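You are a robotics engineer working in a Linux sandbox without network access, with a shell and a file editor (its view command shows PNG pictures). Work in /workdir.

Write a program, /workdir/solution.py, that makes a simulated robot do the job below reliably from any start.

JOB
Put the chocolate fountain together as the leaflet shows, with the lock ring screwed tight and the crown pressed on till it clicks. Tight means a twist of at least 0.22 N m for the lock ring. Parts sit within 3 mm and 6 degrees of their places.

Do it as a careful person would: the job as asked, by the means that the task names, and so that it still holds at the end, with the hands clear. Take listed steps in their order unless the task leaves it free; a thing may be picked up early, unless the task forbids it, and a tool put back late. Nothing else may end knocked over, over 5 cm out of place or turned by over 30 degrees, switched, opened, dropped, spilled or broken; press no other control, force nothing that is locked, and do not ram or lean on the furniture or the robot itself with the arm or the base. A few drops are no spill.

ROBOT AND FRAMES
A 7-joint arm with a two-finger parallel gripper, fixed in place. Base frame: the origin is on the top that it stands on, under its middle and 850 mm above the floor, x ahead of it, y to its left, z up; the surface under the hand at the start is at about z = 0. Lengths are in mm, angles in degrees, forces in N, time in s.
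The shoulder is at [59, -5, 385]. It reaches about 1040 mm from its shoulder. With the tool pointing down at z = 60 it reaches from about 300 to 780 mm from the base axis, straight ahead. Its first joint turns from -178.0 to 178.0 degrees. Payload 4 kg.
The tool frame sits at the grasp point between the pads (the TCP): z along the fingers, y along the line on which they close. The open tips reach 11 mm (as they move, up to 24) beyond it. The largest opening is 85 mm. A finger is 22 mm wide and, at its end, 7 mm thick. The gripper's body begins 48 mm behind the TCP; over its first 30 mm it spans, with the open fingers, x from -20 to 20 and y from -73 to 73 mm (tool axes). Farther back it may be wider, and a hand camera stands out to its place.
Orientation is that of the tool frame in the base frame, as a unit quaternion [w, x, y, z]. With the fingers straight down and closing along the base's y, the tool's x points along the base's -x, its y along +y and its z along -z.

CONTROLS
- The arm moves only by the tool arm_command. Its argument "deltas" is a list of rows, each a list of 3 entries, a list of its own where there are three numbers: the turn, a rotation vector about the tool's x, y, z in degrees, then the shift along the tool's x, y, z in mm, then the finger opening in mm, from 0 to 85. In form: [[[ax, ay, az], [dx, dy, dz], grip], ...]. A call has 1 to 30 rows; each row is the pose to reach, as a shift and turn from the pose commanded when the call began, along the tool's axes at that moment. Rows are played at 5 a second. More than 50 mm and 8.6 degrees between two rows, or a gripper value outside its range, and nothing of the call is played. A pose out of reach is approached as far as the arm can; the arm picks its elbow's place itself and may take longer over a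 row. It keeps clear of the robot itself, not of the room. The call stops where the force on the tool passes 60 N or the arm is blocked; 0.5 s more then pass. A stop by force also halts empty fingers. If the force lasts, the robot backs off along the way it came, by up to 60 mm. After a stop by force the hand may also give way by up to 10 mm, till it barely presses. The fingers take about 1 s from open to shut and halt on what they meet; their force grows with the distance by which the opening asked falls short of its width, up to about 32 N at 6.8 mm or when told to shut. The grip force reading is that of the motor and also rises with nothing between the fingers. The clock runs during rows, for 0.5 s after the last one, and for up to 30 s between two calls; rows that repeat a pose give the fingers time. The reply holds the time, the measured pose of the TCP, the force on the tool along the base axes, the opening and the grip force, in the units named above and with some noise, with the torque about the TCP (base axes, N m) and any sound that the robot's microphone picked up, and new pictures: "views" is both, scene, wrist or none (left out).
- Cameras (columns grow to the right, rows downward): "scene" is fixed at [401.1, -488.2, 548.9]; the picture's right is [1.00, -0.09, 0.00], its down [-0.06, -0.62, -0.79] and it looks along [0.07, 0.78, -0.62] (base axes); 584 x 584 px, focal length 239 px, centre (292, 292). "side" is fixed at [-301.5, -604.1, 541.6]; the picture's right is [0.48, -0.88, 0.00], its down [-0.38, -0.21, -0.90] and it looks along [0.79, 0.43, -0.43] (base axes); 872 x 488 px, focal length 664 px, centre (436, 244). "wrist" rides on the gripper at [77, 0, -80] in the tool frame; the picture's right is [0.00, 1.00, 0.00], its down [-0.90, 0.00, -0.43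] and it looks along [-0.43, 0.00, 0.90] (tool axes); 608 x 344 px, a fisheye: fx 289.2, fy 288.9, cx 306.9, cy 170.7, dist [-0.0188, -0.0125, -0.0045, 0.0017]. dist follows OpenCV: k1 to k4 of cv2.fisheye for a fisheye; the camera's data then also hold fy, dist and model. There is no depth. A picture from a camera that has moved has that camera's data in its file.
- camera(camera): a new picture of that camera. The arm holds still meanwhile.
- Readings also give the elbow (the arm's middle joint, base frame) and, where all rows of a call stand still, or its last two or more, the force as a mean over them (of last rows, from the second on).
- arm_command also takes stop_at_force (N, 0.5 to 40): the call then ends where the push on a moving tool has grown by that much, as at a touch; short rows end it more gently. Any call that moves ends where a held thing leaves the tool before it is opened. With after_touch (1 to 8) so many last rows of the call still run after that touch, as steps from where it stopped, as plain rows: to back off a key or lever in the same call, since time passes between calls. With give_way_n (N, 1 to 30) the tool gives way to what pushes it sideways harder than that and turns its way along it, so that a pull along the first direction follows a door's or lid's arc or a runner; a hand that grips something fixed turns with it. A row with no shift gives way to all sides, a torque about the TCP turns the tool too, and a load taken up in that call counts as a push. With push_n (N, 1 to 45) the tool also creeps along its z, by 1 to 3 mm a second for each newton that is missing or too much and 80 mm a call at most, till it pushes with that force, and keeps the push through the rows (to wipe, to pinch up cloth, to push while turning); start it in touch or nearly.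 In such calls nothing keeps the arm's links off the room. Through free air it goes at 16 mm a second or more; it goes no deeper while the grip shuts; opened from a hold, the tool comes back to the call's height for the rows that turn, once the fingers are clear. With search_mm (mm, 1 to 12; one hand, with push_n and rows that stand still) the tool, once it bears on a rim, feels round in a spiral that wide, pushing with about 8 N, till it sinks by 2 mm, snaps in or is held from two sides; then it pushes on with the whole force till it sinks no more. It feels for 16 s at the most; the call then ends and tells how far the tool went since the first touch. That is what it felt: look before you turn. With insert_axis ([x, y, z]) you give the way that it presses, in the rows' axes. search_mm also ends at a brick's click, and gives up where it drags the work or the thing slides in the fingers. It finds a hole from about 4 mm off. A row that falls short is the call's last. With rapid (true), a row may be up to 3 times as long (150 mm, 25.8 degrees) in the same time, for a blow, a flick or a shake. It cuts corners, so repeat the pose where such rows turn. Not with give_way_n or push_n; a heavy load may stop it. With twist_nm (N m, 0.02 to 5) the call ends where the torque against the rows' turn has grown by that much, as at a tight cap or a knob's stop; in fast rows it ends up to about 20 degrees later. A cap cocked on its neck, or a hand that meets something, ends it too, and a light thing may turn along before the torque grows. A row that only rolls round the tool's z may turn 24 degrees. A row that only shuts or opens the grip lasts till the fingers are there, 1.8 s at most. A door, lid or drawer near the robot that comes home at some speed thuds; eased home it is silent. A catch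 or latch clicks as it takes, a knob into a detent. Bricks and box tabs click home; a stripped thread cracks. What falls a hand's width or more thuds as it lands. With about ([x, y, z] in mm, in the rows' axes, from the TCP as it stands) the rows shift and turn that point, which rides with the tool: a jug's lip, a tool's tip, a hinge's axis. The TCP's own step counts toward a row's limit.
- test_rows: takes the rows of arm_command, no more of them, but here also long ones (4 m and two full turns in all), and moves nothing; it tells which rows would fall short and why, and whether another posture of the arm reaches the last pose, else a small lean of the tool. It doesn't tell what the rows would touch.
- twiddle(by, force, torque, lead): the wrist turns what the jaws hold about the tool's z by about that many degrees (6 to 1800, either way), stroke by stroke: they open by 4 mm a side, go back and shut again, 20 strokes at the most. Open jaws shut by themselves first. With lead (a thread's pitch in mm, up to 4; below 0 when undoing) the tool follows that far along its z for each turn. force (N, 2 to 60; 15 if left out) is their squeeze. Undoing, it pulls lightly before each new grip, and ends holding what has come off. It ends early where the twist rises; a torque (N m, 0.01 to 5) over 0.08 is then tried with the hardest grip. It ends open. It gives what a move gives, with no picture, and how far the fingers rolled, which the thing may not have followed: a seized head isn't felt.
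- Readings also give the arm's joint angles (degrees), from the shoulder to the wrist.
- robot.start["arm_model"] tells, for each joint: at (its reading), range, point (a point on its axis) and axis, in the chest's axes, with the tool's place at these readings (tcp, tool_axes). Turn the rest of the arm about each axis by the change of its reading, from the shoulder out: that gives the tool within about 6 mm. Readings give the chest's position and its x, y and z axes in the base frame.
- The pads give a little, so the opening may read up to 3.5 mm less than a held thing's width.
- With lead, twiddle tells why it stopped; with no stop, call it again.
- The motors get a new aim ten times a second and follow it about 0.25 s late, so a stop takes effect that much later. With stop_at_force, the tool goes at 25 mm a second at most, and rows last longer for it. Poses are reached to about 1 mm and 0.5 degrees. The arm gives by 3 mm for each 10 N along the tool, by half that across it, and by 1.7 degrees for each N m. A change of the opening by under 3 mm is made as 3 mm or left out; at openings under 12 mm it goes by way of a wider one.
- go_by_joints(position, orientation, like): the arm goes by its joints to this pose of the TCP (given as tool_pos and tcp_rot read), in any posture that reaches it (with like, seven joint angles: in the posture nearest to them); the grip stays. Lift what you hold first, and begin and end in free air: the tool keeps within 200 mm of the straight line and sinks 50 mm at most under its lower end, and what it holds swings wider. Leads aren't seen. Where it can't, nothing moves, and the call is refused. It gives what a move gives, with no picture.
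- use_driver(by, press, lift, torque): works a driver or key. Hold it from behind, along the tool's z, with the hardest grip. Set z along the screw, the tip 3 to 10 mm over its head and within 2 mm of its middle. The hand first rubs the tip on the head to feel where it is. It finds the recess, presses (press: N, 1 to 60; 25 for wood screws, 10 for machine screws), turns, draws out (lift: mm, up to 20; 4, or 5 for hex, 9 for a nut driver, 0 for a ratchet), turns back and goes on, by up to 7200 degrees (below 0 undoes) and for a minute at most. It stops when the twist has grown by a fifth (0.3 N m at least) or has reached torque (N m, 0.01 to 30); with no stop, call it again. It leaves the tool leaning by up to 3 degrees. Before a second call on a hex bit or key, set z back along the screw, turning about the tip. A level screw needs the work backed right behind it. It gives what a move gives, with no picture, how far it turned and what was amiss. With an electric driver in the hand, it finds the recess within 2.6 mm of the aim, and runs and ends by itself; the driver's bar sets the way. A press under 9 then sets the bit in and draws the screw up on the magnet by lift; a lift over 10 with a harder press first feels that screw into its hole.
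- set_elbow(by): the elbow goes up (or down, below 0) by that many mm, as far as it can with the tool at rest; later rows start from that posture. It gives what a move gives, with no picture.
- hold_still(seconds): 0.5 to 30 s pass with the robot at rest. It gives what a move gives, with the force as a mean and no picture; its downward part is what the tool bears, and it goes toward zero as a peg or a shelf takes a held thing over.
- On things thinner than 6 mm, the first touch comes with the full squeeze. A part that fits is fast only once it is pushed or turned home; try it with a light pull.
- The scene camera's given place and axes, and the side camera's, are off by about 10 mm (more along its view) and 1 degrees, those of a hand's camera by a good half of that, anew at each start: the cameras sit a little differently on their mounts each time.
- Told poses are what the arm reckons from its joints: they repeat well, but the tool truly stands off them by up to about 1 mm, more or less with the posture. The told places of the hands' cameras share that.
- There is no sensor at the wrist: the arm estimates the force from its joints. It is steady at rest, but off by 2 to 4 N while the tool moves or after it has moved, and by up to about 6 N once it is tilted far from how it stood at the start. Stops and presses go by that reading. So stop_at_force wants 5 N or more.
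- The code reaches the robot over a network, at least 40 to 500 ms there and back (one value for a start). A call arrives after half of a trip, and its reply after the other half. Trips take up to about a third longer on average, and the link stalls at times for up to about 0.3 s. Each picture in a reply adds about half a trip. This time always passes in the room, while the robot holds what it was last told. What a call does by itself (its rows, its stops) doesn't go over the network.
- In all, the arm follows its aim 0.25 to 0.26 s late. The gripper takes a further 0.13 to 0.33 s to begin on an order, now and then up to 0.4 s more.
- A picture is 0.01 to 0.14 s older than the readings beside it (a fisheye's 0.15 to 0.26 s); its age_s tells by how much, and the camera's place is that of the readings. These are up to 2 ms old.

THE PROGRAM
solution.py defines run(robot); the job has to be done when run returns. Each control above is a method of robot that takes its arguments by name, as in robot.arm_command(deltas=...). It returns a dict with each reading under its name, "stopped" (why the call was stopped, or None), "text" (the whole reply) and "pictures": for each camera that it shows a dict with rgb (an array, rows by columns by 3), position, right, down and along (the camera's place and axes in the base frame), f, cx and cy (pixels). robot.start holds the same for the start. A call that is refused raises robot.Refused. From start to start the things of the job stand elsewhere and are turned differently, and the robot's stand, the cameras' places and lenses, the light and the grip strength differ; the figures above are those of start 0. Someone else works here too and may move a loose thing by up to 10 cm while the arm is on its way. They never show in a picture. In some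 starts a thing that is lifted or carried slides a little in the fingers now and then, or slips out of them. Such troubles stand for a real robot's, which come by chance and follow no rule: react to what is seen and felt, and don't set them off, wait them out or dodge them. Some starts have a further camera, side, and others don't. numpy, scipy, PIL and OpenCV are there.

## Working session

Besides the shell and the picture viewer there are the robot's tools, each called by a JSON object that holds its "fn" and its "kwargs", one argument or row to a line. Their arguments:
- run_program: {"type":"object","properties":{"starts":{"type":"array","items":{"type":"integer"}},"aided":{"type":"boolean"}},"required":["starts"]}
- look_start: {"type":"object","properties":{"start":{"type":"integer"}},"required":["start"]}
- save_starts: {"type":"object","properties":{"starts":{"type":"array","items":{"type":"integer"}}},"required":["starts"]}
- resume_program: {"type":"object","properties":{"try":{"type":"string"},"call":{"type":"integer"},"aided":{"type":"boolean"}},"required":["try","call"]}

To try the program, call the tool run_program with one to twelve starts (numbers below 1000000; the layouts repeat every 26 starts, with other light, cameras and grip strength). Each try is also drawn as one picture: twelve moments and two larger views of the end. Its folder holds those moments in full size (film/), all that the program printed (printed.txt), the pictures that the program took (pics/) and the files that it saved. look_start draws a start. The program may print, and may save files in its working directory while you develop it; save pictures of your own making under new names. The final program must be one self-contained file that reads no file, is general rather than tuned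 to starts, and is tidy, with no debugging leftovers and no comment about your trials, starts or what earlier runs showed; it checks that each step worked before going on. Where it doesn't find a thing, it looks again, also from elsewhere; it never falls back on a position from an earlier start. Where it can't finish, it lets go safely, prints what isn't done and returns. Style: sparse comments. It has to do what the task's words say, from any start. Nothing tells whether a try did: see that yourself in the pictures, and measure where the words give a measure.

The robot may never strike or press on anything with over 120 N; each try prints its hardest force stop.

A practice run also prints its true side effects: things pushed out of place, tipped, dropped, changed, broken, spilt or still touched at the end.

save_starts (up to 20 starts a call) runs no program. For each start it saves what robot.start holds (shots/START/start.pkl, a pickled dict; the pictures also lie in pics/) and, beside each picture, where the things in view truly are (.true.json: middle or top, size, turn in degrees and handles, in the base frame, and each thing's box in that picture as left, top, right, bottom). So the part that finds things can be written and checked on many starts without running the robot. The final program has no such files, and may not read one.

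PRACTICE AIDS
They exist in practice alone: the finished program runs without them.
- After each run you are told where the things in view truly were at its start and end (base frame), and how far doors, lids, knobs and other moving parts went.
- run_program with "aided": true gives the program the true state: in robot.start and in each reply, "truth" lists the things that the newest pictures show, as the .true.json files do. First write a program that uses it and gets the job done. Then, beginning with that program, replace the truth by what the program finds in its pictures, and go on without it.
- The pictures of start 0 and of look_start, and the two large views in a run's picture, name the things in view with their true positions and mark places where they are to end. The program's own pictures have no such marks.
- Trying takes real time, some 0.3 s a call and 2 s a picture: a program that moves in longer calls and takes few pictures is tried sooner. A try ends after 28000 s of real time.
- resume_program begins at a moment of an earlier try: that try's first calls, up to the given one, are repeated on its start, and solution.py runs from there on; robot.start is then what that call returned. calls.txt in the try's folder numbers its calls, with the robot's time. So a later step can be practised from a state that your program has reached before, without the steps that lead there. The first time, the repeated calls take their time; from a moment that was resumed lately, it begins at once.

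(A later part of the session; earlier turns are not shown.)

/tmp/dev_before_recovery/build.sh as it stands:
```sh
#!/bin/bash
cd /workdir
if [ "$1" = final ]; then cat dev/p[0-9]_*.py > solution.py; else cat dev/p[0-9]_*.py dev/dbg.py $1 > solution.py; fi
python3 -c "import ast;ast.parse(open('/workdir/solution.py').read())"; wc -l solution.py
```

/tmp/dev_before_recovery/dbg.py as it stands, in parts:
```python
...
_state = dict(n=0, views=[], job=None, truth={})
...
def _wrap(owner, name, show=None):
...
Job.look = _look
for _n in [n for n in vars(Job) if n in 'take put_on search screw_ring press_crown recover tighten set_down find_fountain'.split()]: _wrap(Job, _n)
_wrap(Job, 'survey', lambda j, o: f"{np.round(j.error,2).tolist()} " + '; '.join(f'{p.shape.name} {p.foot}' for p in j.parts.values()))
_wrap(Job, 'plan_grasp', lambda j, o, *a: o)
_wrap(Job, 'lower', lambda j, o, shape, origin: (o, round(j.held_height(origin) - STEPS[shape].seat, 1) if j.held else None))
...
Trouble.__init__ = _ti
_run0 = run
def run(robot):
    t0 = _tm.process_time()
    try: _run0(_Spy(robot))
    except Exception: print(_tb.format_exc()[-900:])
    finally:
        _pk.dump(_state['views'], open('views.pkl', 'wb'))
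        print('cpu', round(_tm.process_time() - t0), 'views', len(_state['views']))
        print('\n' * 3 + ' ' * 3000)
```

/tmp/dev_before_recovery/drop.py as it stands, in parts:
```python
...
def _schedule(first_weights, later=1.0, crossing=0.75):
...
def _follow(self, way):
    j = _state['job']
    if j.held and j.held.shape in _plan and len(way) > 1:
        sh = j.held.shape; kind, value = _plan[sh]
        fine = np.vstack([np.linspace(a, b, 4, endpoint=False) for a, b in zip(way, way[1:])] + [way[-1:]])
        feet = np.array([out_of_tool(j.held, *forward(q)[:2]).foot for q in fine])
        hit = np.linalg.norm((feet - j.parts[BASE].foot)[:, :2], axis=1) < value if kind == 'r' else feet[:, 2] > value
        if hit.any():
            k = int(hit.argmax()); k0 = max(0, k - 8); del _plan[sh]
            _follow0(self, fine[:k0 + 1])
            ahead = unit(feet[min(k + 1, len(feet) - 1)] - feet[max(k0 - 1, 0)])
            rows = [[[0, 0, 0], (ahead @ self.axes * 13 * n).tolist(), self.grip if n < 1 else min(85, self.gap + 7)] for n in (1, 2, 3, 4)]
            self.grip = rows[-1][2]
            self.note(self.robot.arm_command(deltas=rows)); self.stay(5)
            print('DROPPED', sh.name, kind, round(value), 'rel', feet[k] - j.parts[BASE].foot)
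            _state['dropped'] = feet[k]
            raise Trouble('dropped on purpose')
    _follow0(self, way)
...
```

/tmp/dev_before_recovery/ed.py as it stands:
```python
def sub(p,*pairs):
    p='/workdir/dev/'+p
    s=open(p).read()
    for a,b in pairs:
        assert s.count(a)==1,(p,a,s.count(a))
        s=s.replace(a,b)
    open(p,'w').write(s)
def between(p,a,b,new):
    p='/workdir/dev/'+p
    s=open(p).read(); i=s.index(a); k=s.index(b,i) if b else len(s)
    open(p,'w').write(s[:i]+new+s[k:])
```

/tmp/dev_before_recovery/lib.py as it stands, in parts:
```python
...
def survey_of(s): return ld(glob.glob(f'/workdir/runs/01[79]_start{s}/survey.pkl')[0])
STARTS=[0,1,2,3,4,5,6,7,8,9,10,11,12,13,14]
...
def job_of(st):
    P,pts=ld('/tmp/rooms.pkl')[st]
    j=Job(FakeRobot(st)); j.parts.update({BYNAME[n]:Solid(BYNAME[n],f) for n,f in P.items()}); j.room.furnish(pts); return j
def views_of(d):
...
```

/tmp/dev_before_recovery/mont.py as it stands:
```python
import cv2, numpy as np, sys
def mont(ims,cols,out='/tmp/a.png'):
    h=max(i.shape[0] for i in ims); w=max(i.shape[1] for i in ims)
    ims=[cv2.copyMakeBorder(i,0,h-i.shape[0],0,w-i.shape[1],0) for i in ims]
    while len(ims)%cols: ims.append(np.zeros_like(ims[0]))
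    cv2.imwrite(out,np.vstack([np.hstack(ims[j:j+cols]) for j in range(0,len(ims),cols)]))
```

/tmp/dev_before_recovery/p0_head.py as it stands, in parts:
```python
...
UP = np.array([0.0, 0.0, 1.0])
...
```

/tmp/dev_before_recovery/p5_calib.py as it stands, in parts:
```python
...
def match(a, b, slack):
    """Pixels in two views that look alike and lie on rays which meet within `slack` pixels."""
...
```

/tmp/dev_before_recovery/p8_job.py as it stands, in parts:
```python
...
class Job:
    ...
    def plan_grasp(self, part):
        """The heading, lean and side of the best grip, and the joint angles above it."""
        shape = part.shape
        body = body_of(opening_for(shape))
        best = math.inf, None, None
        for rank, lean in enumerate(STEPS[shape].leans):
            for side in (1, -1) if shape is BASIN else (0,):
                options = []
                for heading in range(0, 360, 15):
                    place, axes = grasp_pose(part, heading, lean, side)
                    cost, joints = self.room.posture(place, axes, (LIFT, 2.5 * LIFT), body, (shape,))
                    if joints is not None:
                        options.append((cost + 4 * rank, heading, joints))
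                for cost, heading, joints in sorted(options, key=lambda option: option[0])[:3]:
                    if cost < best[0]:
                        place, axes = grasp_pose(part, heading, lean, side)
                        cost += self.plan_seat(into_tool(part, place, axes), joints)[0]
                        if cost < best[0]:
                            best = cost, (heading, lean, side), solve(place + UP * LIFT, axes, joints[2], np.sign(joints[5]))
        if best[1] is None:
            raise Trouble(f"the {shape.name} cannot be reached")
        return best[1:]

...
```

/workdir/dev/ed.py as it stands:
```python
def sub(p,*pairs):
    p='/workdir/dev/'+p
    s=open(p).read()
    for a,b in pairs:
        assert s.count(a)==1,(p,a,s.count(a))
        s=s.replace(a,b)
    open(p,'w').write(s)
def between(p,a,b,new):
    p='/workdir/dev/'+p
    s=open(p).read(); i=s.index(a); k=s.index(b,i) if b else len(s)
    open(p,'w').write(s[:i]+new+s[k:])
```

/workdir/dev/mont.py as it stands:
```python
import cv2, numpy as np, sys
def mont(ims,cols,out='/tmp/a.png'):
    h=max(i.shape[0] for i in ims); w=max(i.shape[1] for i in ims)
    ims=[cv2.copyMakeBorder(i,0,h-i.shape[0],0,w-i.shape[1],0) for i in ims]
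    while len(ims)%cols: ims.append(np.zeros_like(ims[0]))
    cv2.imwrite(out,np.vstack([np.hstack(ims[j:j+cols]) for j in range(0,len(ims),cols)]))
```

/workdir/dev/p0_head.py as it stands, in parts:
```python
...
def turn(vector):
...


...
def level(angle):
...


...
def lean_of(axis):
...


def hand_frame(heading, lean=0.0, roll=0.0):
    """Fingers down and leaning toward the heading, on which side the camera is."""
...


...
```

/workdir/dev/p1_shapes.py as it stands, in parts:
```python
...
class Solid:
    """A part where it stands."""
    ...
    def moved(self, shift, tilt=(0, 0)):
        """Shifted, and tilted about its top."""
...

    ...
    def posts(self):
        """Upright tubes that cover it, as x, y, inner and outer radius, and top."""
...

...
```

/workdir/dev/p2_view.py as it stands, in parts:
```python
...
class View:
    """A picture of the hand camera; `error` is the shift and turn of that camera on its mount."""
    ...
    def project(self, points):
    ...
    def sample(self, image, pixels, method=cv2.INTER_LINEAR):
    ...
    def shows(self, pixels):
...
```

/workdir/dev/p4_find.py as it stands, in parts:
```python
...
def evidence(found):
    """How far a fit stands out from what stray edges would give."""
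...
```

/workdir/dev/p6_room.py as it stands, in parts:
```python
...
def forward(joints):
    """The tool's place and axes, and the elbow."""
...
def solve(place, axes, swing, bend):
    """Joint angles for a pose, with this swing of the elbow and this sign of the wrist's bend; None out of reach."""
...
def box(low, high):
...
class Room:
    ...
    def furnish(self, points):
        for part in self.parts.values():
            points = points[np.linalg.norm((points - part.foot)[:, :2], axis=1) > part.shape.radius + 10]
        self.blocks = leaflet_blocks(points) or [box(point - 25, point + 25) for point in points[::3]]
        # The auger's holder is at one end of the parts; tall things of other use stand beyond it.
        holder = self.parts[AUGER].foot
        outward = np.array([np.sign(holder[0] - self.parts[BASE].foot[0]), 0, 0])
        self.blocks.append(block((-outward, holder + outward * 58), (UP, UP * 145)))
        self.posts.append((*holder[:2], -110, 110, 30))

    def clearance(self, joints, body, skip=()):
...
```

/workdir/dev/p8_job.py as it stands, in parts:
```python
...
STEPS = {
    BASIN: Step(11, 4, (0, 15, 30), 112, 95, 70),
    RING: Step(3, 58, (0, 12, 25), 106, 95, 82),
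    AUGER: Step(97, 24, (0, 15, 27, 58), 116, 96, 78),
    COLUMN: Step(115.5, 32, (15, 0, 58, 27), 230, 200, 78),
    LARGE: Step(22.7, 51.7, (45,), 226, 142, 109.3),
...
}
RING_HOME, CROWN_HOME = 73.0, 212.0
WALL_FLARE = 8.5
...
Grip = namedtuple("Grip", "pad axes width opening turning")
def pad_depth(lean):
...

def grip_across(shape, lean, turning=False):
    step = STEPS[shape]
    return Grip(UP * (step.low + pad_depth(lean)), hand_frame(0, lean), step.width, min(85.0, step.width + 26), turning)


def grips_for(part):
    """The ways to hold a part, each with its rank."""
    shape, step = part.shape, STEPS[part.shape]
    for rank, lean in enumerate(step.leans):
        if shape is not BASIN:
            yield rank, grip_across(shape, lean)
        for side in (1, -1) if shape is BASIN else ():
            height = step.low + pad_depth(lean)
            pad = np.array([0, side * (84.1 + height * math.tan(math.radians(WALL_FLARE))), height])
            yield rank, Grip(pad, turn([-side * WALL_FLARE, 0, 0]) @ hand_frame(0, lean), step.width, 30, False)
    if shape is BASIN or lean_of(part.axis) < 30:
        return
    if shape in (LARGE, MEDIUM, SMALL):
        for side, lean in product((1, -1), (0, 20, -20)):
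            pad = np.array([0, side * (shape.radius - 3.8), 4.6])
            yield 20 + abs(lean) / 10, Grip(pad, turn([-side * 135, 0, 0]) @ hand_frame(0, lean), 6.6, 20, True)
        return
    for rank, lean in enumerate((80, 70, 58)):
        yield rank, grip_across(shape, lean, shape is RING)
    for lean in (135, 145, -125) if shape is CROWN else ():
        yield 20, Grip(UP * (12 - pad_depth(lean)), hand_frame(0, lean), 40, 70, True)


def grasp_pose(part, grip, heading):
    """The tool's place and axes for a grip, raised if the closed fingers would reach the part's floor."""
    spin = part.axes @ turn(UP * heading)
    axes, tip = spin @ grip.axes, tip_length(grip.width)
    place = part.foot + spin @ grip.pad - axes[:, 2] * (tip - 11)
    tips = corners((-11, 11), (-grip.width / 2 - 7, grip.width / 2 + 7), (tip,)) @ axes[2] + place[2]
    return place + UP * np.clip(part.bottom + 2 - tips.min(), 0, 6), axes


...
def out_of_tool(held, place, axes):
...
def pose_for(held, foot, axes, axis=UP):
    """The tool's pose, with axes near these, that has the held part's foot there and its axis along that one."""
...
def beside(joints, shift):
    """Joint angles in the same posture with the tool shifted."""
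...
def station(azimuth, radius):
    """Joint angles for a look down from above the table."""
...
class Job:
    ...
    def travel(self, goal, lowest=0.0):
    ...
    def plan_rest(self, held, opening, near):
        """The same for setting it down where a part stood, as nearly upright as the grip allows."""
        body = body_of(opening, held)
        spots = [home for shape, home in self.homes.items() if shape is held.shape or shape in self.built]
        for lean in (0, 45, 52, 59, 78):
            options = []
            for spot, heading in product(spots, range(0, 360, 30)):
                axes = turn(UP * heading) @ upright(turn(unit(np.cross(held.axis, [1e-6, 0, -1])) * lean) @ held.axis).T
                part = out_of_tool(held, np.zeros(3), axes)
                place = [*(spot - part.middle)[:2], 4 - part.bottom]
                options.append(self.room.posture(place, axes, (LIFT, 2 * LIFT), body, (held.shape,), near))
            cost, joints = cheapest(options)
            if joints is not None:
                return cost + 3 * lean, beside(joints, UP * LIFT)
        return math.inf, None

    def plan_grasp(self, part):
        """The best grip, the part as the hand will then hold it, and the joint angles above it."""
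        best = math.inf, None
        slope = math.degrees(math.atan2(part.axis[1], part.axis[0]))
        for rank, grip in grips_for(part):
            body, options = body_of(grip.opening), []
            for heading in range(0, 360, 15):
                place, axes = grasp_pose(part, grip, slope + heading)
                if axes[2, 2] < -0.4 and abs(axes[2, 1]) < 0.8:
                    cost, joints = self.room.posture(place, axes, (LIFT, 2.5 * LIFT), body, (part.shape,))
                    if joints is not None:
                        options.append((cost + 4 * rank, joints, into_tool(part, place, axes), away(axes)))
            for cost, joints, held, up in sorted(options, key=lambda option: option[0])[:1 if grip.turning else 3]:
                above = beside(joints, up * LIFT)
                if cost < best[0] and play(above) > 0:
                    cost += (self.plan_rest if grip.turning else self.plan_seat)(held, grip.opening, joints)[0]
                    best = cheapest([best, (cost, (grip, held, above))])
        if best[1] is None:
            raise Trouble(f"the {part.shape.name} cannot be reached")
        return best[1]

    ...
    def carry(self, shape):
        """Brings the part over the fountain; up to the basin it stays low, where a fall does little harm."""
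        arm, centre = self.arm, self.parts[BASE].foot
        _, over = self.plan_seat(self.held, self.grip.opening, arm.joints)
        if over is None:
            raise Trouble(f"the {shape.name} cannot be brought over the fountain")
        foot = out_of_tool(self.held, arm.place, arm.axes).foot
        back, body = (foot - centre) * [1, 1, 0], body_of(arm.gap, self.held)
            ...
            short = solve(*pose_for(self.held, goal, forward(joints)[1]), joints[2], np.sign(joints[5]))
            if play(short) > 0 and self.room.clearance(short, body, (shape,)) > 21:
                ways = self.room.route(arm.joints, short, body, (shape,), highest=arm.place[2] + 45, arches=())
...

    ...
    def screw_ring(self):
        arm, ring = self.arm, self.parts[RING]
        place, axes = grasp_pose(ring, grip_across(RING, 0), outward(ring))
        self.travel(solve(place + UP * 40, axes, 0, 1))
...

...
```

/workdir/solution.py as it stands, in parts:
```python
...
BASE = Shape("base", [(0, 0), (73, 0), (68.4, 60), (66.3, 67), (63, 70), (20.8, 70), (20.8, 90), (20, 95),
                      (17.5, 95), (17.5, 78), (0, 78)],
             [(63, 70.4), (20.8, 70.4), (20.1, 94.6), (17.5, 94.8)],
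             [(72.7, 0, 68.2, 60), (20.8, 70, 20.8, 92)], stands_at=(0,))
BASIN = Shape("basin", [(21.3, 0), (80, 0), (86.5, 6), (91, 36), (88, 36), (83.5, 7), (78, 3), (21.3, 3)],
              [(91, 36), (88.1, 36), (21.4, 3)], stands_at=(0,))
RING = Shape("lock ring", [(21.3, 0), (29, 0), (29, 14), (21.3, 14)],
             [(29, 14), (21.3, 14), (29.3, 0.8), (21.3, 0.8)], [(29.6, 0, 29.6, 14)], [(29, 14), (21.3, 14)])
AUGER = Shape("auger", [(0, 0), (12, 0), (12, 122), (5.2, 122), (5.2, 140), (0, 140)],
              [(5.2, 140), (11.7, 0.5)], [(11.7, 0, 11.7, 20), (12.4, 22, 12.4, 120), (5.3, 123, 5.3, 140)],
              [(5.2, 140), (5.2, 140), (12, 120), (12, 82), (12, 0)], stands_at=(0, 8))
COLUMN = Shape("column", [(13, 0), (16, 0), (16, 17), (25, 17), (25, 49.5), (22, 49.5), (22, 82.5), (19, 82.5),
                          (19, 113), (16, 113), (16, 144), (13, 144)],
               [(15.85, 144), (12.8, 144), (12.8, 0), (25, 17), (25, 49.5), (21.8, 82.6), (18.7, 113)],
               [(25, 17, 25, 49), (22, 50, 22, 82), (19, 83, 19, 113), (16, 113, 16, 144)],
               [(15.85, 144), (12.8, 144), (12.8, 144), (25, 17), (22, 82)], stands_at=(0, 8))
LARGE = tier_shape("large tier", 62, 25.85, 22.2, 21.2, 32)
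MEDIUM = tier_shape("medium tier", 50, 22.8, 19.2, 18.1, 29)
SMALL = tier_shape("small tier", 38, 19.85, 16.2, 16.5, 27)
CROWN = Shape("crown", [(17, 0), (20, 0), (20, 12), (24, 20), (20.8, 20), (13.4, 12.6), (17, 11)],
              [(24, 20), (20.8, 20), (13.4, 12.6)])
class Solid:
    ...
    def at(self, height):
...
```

```bash
cd /workdir/dev; sed -i 's/j.room.furnish(pts); return j/j.room.furnish(pts); j.homes={s:j.parts[s].foot for s in STEPS if not s.tall}; return j/' lib.py
cat > /tmp/plan.py <<'E'
exec(open('/workdir/dev/lib.py').read())
from multiprocessing import Pool
class A: pass
def one(st):
    j=job_of(st); out=[]; a=j.arm=A(); t=time.time(); R=np.random.default_rng(st)
    def put(q): a.joints=q; a.place,a.axes,_=forward(q)
    put(station(0,335)); a.gap=85; log=[]
    def follow(way):
        if j.held: log.extend(out_of_tool(j.held,*forward(x)[:2]).foot for x in way)
        put(way[-1])
    a.follow=follow
    for sh in STEPS:
        part=j.parts[sh]
        if sys.argv[1]=='fallen' and sh.lies_at:
            while True:
                axis=turn(level(R.uniform(0,360))*R.choice(sh.lies_at))@UP; m=j.parts[BASE].foot+level(R.uniform(0,360))*R.uniform(110,250)
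                part=Solid(sh,m-axis*sh.height/2,axis); part=part.moved(UP*(1-part.bottom))
                P=part.skin
                if all(np.linalg.norm((P-o.foot)[:,:2],axis=1).min()>min(o.shape.radius,75) for o in j.parts.values() if o.shape is not sh) and all((P@n.T-o).max(1).min()>0 for n,o in j.room.blocks+j.room.fixed): break
            j.parts[sh]=part
        try:
            t0=time.time()
            g,held,above=j.plan_grasp(part); j.travel(above,200); j.grip=g
            j.held=held; a.gap=g.width; P,X=pose_for(held,part.foot,forward(above)[1],part.axis)
            put(solve(P+UP*(57 if sh.tall else 40),X,above[2],np.sign(above[5]))); log.clear()
            lean=180-lean_of(g.axes[:,2])
            if g.turning:
                j.travel(j.plan_rest(held,g.opening,a.joints)[1],a.place[2]+40); tag=f"T{lean_of(a.axes@held.axis):.0f}"
            else: j.carry(sh); tag=''
            L=np.array(log); d=np.linalg.norm(np.diff(L,axis=0),axis=1)
            out.append(f"{lean:.0f}{tag}:{d.sum():.0f}/{L[:,2].max():.0f}/{time.time()-t0:.0f}s")
        except Trouble as e: out.append(f"[{str(e)[4:]} {(part.middle-j.parts[BASE].foot)[:2].round()}]"); put(station(0,335))
        j.parts[sh]=Solid(sh,j.parts[BASE].at(STEPS[sh].seat)); j.built.append(sh); j.held=None; a.gap=85
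        put(beside(a.joints,UP*0))
    return st,*out,round(time.time()-t)
if __name__=='__main__':
    with Pool(2) as p:
        for r in p.imap(one,STARTS): print(*r)
E
python3 /tmp/plan.py up; python3 /tmp/plan.py fallen
```

```text
0 8:289/137/2s 0:314/141/1s 15:401/141/2s 58:475/255/1s 45:387/251/1s 45:572/251/1s 45:936/402/1s 12:501/257/1s 10
1 8:301/137/2s 25:255/140/1s 15:405/141/2s 58:481/255/1s 45:379/251/1s 45:546/251/1s 35:522/275/1s 0:682/257/1s 10
2 8:289/136/1s 12:414/165/1s 58:407/140/0s 15:322/254/1s 45:391/250/1s 45:556/250/1s 45:614/274/1s 12:414/256/2s 8
3 8:284/137/1s 25:262/141/1s 58:403/141/0s 15:317/255/1s 45:375/251/1s 45:517/251/1s 45:499/275/1s 25:532/257/1s 8
4 8:299/137/1s 25:264/141/1s 15:399/141/2s 58:470/255/1s 45:375/251/1s 45:524/251/1s 45:427/275/1s 12:509/257/1s 9
5 8:293/137/2s 0:398/141/1s 27:411/141/2s 58:482/255/1s 45:371/251/1s 45:594/251/1s 35:502/275/1s 38:318/257/1s 10
6 8:297/137/2s 25:255/140/1s 15:403/141/2s 58:474/255/1s 45:395/251/1s 45:561/251/1s 45:419/275/1s 0:587/257/1s 10
7 8:292/137/2s 25:312/142/1s 15:400/141/2s 15:360/255/1s 45:390/251/1s 45:566/251/1s 45:626/275/1s 0:524/257/1s 10
8 8:298/136/1s 0:397/140/1s 15:401/140/2s 58:480/254/1s 45:376/250/1s 45:621/250/1s 35:423/274/1s 0:524/256/1s 10
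9 8:306/136/1s 25:264/140/1s 15:412/140/2s 58:477/254/1s 45:380/250/1s 45:508/250/2s 45:535/274/1s 12:498/256/1s 10
10 8:287/136/2s 0:509/140/1s 15:397/140/2s 58:479/254/1s 45:381/250/1s 45:545/250/1s 45:571/274/1s 0:350/256/1s 10
11 8:290/137/1s 0:453/141/1s 15:402/141/2s 58:472/255/1s 45:381/251/1s 45:531/251/1s 45:445/282/1s 25:331/257/1s 9
12 8:372/157/1s 0:288/143/1s 58:408/141/0s 15:293/255/1s 45:371/251/1s 45:518/251/1s 45:584/275/1s 25:608/257/2s 8
13 8:328/136/1s 25:275/142/1s 58:415/140/1s 58:499/254/1s 45:355/250/1s 45:614/321/2s 45:487/274/1s 12:479/256/1s 9
14 8:296/137/2s 0:297/141/1s 15:405/141/2s 58:477/255/1s 45:361/251/1s 45:566/251/1s 45:499/275/1s 12:542/257/1s 9
0 8:289/137/2s [lock ring cannot be reached [-14. 115.]] [auger cannot be reached [  92. -219.]] [column cannot be reached [ -24. -185.]] 132T45:1156/353/3s 135T45:289/110/3s 135T52:870/288/3s [e is no clear way for the arm [-118. -157.]] 14
1 8:301/137/2s [lock ring cannot be reached [-64. 157.]] [auger cannot be reached [-157.  101.]] 80:1011/255/1s 135T45:475/233/4s 132T45:325/110/2s 135T52:1271/348/3s 38:326/257/1s 12
2 8:289/136/1s 80T45:910/207/2s [auger cannot be reached [140.  50.]] [column cannot be reached [201. -42.]] 135T45:458/193/3s [medium tier cannot be reached [ 169. -138.]] [small tier cannot be reached [156. -81.]] 135T78:672/187/6s 12
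3 8:284/137/1s 80T45:1017/238/1s [auger cannot be reached [142.  95.]] [column cannot be reached [114. 180.]] 135T45:233/173/2s 135T45:278/130/3s 135T52:242/128/3s 135T78:925/167/7s 18
4 8:299/137/1s 80T45:417/150/1s 80:817/148/4s 80:522/255/7s 135T45:756/313/3s 135T45:1513/270/4s 135T52:1130/408/5s 135T78:382/107/6s 32
5 8:293/137/2s 58T0:1002/130/1s 80:1142/290/2s 80:361/268/1s 135T45:390/233/3s 135T45:1313/250/4s 135T52:540/208/2s 135T78:321/147/7s 21
6 8:297/137/2s 80T45:549/170/1s [auger cannot be reached [-180.   81.]] [e is no clear way for the arm [-178.   53.]] 135T45:211/113/2s 135T45:401/110/2s 135T52:1350/328/2s 80:495/257/1s 12
7 8:292/137/1s 80T45:584/170/1s 80:268/141/1s [column cannot be reached [-49. 141.]] 132T45:594/233/3s 132T45:184/110/2s 135T52:189/148/2s 135T78:465/167/4s 14
8 8:298/136/1s 58T0:1200/274/1s 70:728/270/1s 80:1024/254/1s 135T52:574/253/3s 135T45:1611/270/3s 135T52:1221/348/2s 70:372/261/1s 13
9 8:306/136/1s 80T45:529/170/1s [auger cannot be reached [-119.   11.]] 80:1054/254/0s 132T45:347/192/2s 135T45:133/114/2s 135T52:117/108/2s 80:324/256/1s 10
10 8:287/136/1s 80T45:1174/222/1s [auger cannot be reached [-129.  -10.]] [column cannot be reached [  92. -142.]] [e is no clear way for the arm [  72. -140.]] 135T45:682/130/3s 135T52:893/268/2s 38:398/256/1s 12
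11 8:290/137/1s [lock ring cannot be reached [-194.    1.]] [auger cannot be reached [-123.  133.]] 70:494/255/1s 135T45:907/353/2s 135T45:937/330/2s 135T52:828/308/2s 135T78:219/107/4s 13
12 8:372/157/1s [lock ring cannot be reached [129. -45.]] [auger cannot be reached [-84. 115.]] 80:1627/452/1s 135T45:906/373/2s 135T45:791/330/2s 135T52:409/128/2s 135T78:711/247/5s 13
13 8:328/136/1s 58T0:669/230/1s [auger cannot be reached [215. 113.]] 80:466/254/0s 132T45:525/233/2s 135T45:217/150/2s 135T52:210/168/2s 135T78:701/187/5s 13
14 8:296/137/1s 58T0:831/250/1s 80:235/170/1s 70:401/255/1s 135T45:656/313/3s 132T45:1293/310/2s [e is no clear way for the arm [-160.  -54.]] 135T78:268/107/4s 20
```

```bash
cd /workdir; cat > /tmp/a.py <<'E'
exec(open('/workdir/dev/lib.py').read())
ims=[]
for st in (0,2,6,13):
    S=survey_of(st); S=S if isinstance(S,list) else S['views']
    V=[View(r,np.zeros(6)) for r in S[:11]]; j=job_of(st)
    xs,ys=np.meshgrid(np.arange(0,1000,1.7),np.arange(420,-420,-1.7)); P=np.stack([xs,ys,0*xs],-1)
    best=np.full(xs.shape,1e9); im=np.zeros(xs.shape+(3,),np.uint8)
    for v in V:
        px=v.project(P); ok=v.shows(px); d=np.linalg.norm(P-v.place,axis=-1); m=ok&(d<best)
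        im[m]=v.sample(v.rgb,px)[m][:,::-1]; best[m]=d[m]
    def uv(p): return int(p[0]/1.7),int((420-p[1])/1.7)
    for x,y,_,r,top in j.room.posts: cv2.circle(im,uv((x,y)),int(r/1.7),(0,0,255),1)
    for n,o in j.room.blocks+j.room.fixed:
        m=(((P+UP*10)@n.T-o).max(-1)<0).astype(np.uint8); cv2.drawContours(im,cv2.findContours(m,cv2.RETR_LIST,cv2.CHAIN_APPROX_SIMPLE)[0],-1,(0,255,0),1)
    for p in j.parts.values(): cv2.circle(im,uv(p.foot),int(p.shape.radius/1.7),(255,0,0),1)
    ims.append(im)
mont(ims,2)
E
python3 /tmp/a.py
```

```text
(no output)
```

View /tmp/a.png

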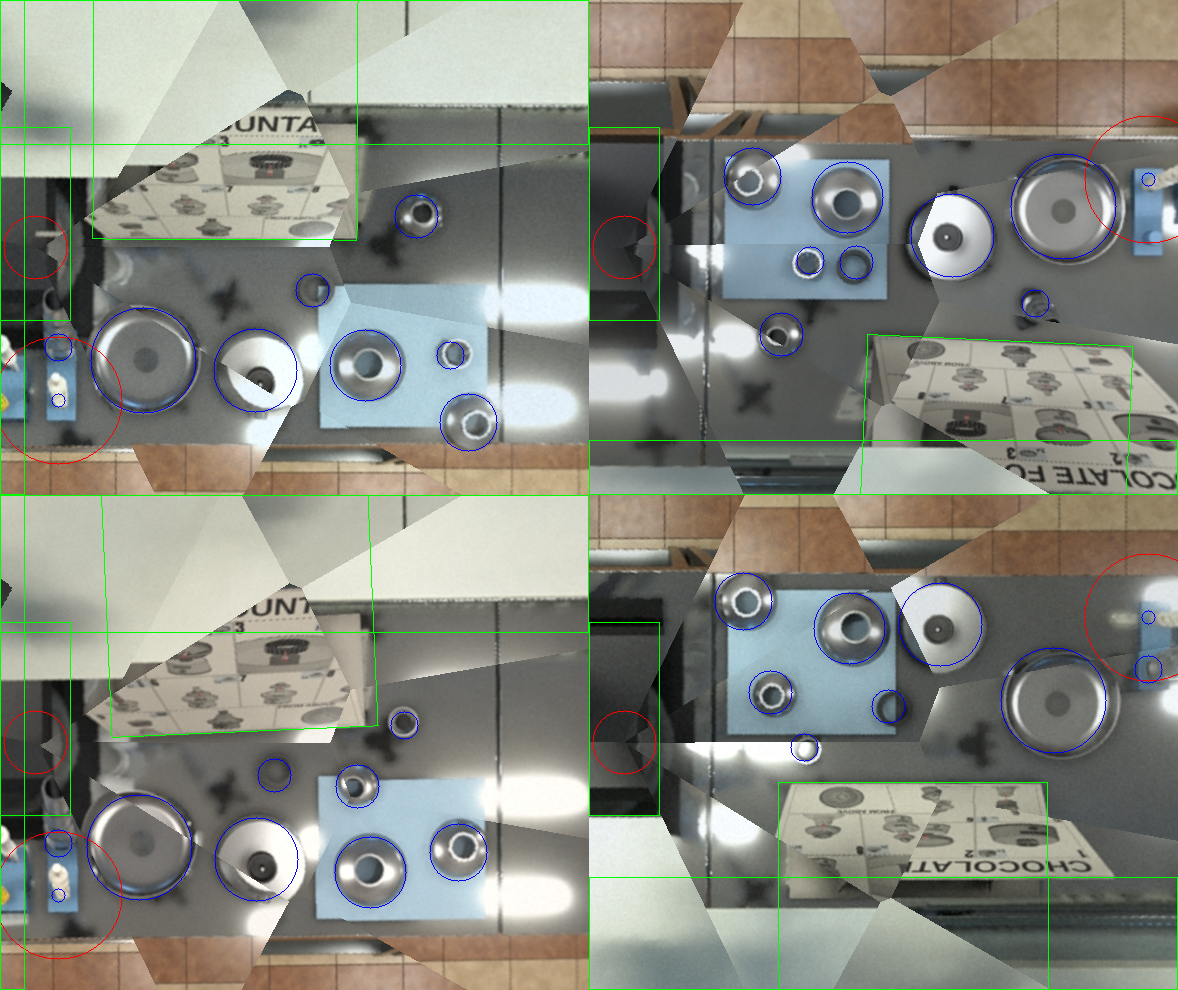

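```bash
cd /workdir/dev; python3 - <<'E'
exec(open('/workdir/dev/ed.py').read())
sub('p6_room.py',
("        self.posts.append((*holder[:2], -110, 110, 30))\n","        self.blocks.append(box(holder * [1, 1, 0] - [32, 125, 0], holder * [1, 1, 0] + [32, 125, 30]))\n"))
sub('p8_job.py',
("""def grip_across(shape, lean, turning=False):
    step = STEPS[shape]
    return Grip(UP * (step.low + pad_depth(lean)), hand_frame(0, lean), step.width, min(85.0, step.width + 26), turning)
""","""def grip_across(shape, lean, room=26, turning=False):
    step = STEPS[shape]
    return Grip(UP * (step.low + pad_depth(lean)), hand_frame(0, lean), step.width, step.width + room, turning)
"""),
("grip_across(shape, lean, shape is RING)","grip_across(shape, lean, 16, shape is RING)"),
("hand_frame(0, lean), 40, 70, True)","hand_frame(0, lean), 40, 64, True)"))
E
cat > /tmp/plan2.py <<'E'
exec(open('/workdir/dev/lib.py').read())
from multiprocessing import Pool
def one(st):
    j=job_of(st); R=np.random.default_rng(st); bad=[]; n=0
    S=survey_of(st); S=S if isinstance(S,list) else S['views']
    side=np.sign(j.parts[BASE].foot[1]+50)
    for sh in STEPS:
        home=j.parts[sh]
        for k in range(3 if sh in (AUGER,COLUMN) else 1 if sh.lies_at else 0):
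            while True:
                axis=turn(level(R.uniform(0,360))*R.choice(sh.lies_at))@UP; m=j.parts[BASE].foot+level(R.uniform(0,360))*R.uniform(110,300)
                part=Solid(sh,m-axis*sh.height/2,axis); part=part.moved(UP*(1-part.bottom)); P=part.skin
                if -320<m[1]<170 and all(np.linalg.norm((P-o.foot)[:,:2],axis=1).min()>min(o.shape.radius,75) for o in j.parts.values() if o.shape is not sh) and all((P@n.T-o).max(1).min()>0 for n,o in j.room.blocks+j.room.fixed): break
            j.parts[sh]=part; n+=1
            try: j.plan_grasp(part)
            except Trouble: bad.append(part)
        j.parts[sh]=Solid(sh,j.parts[BASE].at(STEPS[sh].seat)); j.built.append(sh)
    j=job_of(st); xs,ys=np.meshgrid(np.arange(0,1000,3),np.arange(250,-380,-3)); P=np.stack([xs,ys,0*xs],-1); im=np.full(xs.shape+(3,),255,np.uint8)
    def uv(p): return int(p[0]/3),int((250-p[1])/3)
    for nn,o in j.room.blocks+j.room.fixed: im[((P+UP*10)@nn.T-o).max(-1)<0]=(180,230,180)
    for p in j.parts.values(): cv2.circle(im,uv(p.foot),int((91 if p.shape is BASE else p.shape.radius)/3),(255,0,0),1) if p.shape is not BASIN else 0
    for p in bad:
        cv2.polylines(im,[cv2.convexHull(np.array([uv(q) for q in p.skin]))],True,(0,0,255)); cv2.circle(im,uv(p.at(p.shape.height)),2,0,-1)
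    cv2.rectangle(im,(0,0),im.shape[1::-1],0)
    return st,n,[p.shape.name for p in bad],im
if __name__=='__main__':
    with Pool(2) as p: Rr=p.map(one,STARTS)
    for r in Rr: print(r[:3])
    mont([r[3] for r in Rr],4)
E
python3 /tmp/plan2.py
```

```text
(0, 11, ['lock ring', 'auger', 'auger', 'auger', 'column'])
(1, 11, ['auger', 'auger', 'auger', 'column', 'column', 'crown'])
(2, 11, ['lock ring', 'auger', 'column', 'column'])
(3, 11, ['auger', 'auger', 'auger', 'column'])
(4, 11, ['auger', 'auger', 'auger', 'column'])
(5, 11, ['auger', 'auger', 'auger', 'column', 'column', 'column', 'crown'])
(6, 11, ['lock ring', 'auger', 'auger', 'auger', 'column'])
(7, 11, ['auger', 'auger', 'column'])
(8, 11, ['lock ring', 'auger', 'auger', 'auger', 'column', 'column'])
(9, 11, ['lock ring', 'auger', 'auger', 'auger', 'column'])
(10, 11, ['lock ring', 'auger', 'auger', 'auger', 'column'])
(11, 11, ['auger', 'auger', 'column', 'column'])
(12, 11, ['lock ring', 'auger', 'auger', 'column'])
(13, 11, ['auger', 'auger', 'auger', 'column', 'column'])
(14, 11, ['lock ring', 'auger', 'column'])
```

View /tmp/a.png

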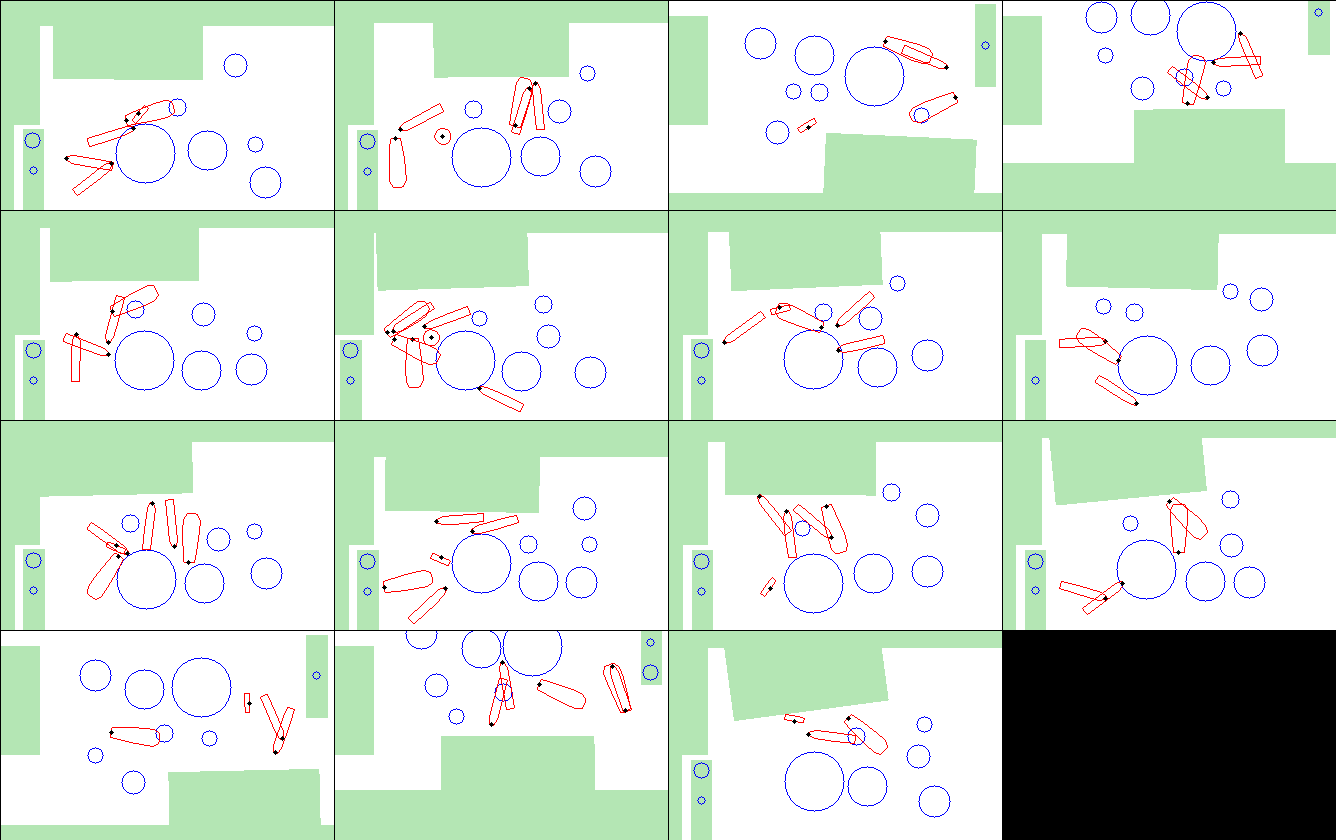

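```bash
cd /workdir/dev; python3 - <<'E'
exec(open('/workdir/dev/ed.py').read())
between('p8_job.py',"def grip_across(","def grasp_pose(",'''def grip_across(low, width, lean, turning=False):
    return Grip(UP * (low + pad_depth(lean)), hand_frame(0, lean), width, width + (16 if turning else 26), turning)


def mounting_grips(shape):
    """The ways to hold a part for putting it on, each with its cost: across it or, the basin, by its wall."""
    step = STEPS[shape]
    for rank, lean in enumerate(step.leans):
        if shape is not BASIN:
            yield 4 * rank, grip_across(step.low, step.width, lean)
        for side in (1, -1) if shape is BASIN else ():
            height = step.low + pad_depth(lean)
            pad = np.array([0, side * (84.1 + height * math.tan(math.radians(WALL_FLARE))), height])
            yield 4 * rank, Grip(pad, turn([-side * WALL_FLARE, 0, 0]) @ hand_frame(0, lean), step.width, 30, False)


def turning_grips(shape):
    """The ways to pick up a fallen part: across it or, a tier, by the edge of its skirt."""
    for side, lean in product((1, -1), (0, 20, -20)) if shape in (LARGE, MEDIUM, SMALL) else ():
        pad = np.array([0, side * (shape.radius - 3.8), 4.6])
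        yield 40 + abs(lean) / 4, Grip(pad, turn([-side * 135, 0, 0]) @ hand_frame(0, lean), 6.6, 20, True)
    for rank, (low, width) in enumerate(HOLDS.get(shape, ())):
        for lean in (58, 70, 82, -58, -70, -82) + (() if shape is COLUMN else (105, -105)):
            yield 40 + 6 * rank, grip_across(low, width, lean, True)
    for lean in (135, 145, -125) if shape is CROWN else ():
        yield 40, Grip(UP * (12 - pad_depth(lean)), hand_frame(0, lean), 40, 62, True)


''')
sub('p8_job.py',
("RING_HOME, CROWN_HOME =","""HOLDS = {  # low and width of the places where a lying part can be held
    RING: [(-5, 58)],
    AUGER: [(75, 24), (50, 24), (97, 24), (25, 24)],
    COLUMN: [(52, 44), (85, 38), (115.5, 32), (19.5, 50)],
    CROWN: [(3, 48)],
}
RING_HOME, CROWN_HOME ="""),
("for rank, grip in grips_for(part):","for price, grip in (*mounting_grips(shape), *(turning_grips(shape) if lean_of(part.axis) > 30 else ())):"),
("        best = math.inf, None\n        slope","        shape, best = part.shape, (math.inf, None)\n        slope"),
("cost + 4 * rank, joints, into","cost + price, joints, into"),
("body, (part.shape,))","body, (shape,))"),
("the {part.shape.name} cannot be reached","the {shape.name} cannot be reached"),
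("for lean in (0, 45, 52, 59, 78):","for lean in (0, 90) if held.shape.tall else (0, 25, 45, 52, 59, 78):"),
("grip_across(RING, 0)","grip_across(*STEPS[RING][:2], 0)"))
E
python3 /tmp/plan2.py
```

```text
(0, 11, ['lock ring', 'auger', 'column'])
(1, 11, ['crown'])
(2, 11, [])
(3, 11, ['auger'])
(4, 11, [])
(5, 11, ['auger', 'column', 'crown'])
(6, 11, [])
(7, 11, ['auger'])
(8, 11, ['lock ring', 'column'])
(9, 11, ['lock ring', 'auger', 'auger'])
(10, 11, [])
(11, 11, [])
(12, 11, ['lock ring', 'auger'])
(13, 11, ['auger'])
(14, 11, [])
```

View /tmp/a.png

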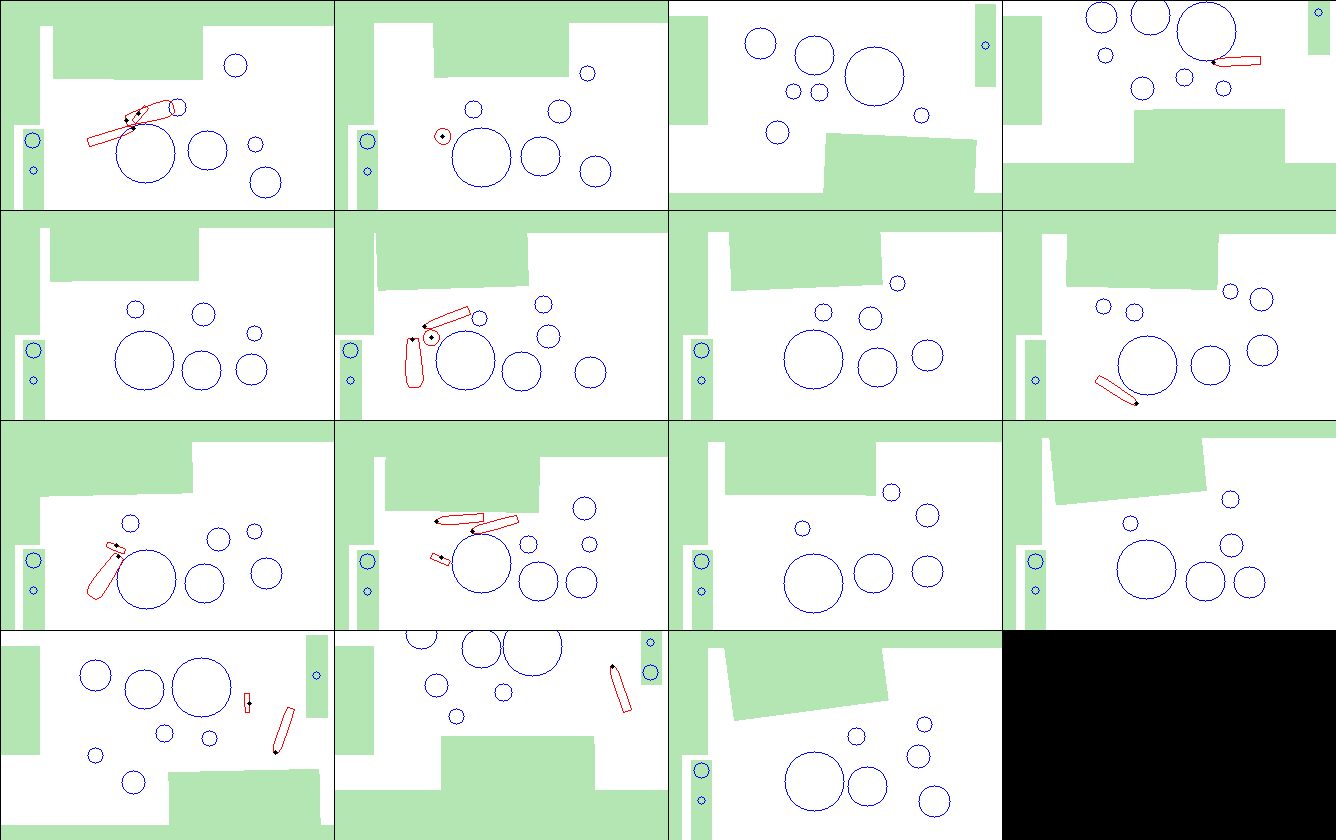

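```bash
cd /workdir/dev; python3 - <<'E'
exec(open('/workdir/dev/ed.py').read())
sub('dbg.py',
("'take put_on search screw_ring press_crown recover tighten set_down find_fountain'","'take put_on screw_ring press_crown tighten put_down let_go withdraw'"),
("_wrap(Job, 'plan_grasp', lambda j, o, *a: o)","""_wrap(Job, 'plan_grasp', lambda j, o, *a: f"pad {o[0].pad} z {o[0].axes[:,2]*10} x {o[0].axes[:,0]*10} w {o[0].width} turning {o[0].turning} q {o[2]}")
def _true(shape):
    t = [t for k, t in _state['truth'].items() if shape.name.split()[0] in k]
    return t[0] if t else None
def _quiet(name, show):
    f = getattr(Job, name)
    def g(self, *a):
        _state['quiet'] = True
        try: out = f(self, *a)
        finally: _state['quiet'] = False
        print('  ', name, '=', show(self, out, *a)); return out
    setattr(Job, name, g)
def _loc(j, out, views, shape, area, askew):
    t = _true(shape)
    _state['views'][views[-1].index].setdefault('locate', []).append(dict(shape=shape.name, views=[v.index for v in views], area=area, askew=askew, parts={s.name: (p.foot, p.axis) for s, p in j.parts.items()}, truth=t))
    return f"v{views[0].index}-{views[-1].index} " + '; '.join(f"{evidence(f):.1f}/{f.support:.2f} {f.solid.middle} lean {lean_of(f.solid.axis):.0f}" for f in out[:3]) + (f" TRUE {t['centre']} tilt {t['tilt']} rel {np.array(t['centre']) - j.parts[BASE].foot}" if t else '')
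_quiet('locate', _loc)
_quiet('find_fountain', lambda j, o: f"{j.parts[BASE].foot} TRUE {_true(BASE)}")
_wrap(Job, 'search')"""),
("    except Exception: print(_tb.format_exc()[-900:])\n","    except Exception: print(_tb.format_exc()[-900:])\n"),
("_run0 = run\n","""_run0 = run
for _n in 'survey mount screw_ring press_crown'.split():
    def _g(self, *a, _f=getattr(Job, _n)):
        try: return _f(self, *a)
        except Trouble: raise
        except Exception: print(_tb.format_exc()[-1500:]); raise
    setattr(Job, _n, _g)
"""))
sub('drop.py',("            _state['dropped'] = feet[k]\n",""))
E
cat > sched.py <<'E'
_schedule([0.3, 1, 2.5, 1.5, 1, 1, 1, 1], 0.45, 0.6)
E
cat > /tmp/ev.py <<'E'
import sys,re
for d in sys.argv[1:]:
    print('==',d)
    for l in open(d+'/printed.txt'):
        if re.match(r'(PLAN|DROPPED|!!|Stopped|The fountain|cpu|Traceback|\w*Error|> put_down|> find_f)',l) or 'locate =' in l or 'find_fountain =' in l or 'REFUSED' in l or 'left the tool' in l or 'turning True' in l:
            l=re.sub(r'\s+',' ',l).replace('[ ','[')
            if 'left the tool' in l: l='SLIP '+l[:70]
            if 'turning True' in l: l=l[:l.index(' q ')]
            print('  ',l[:230])
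E
./build.sh "dev/drop.py dev/sched.py"
```

```text
1639 solution.py
```

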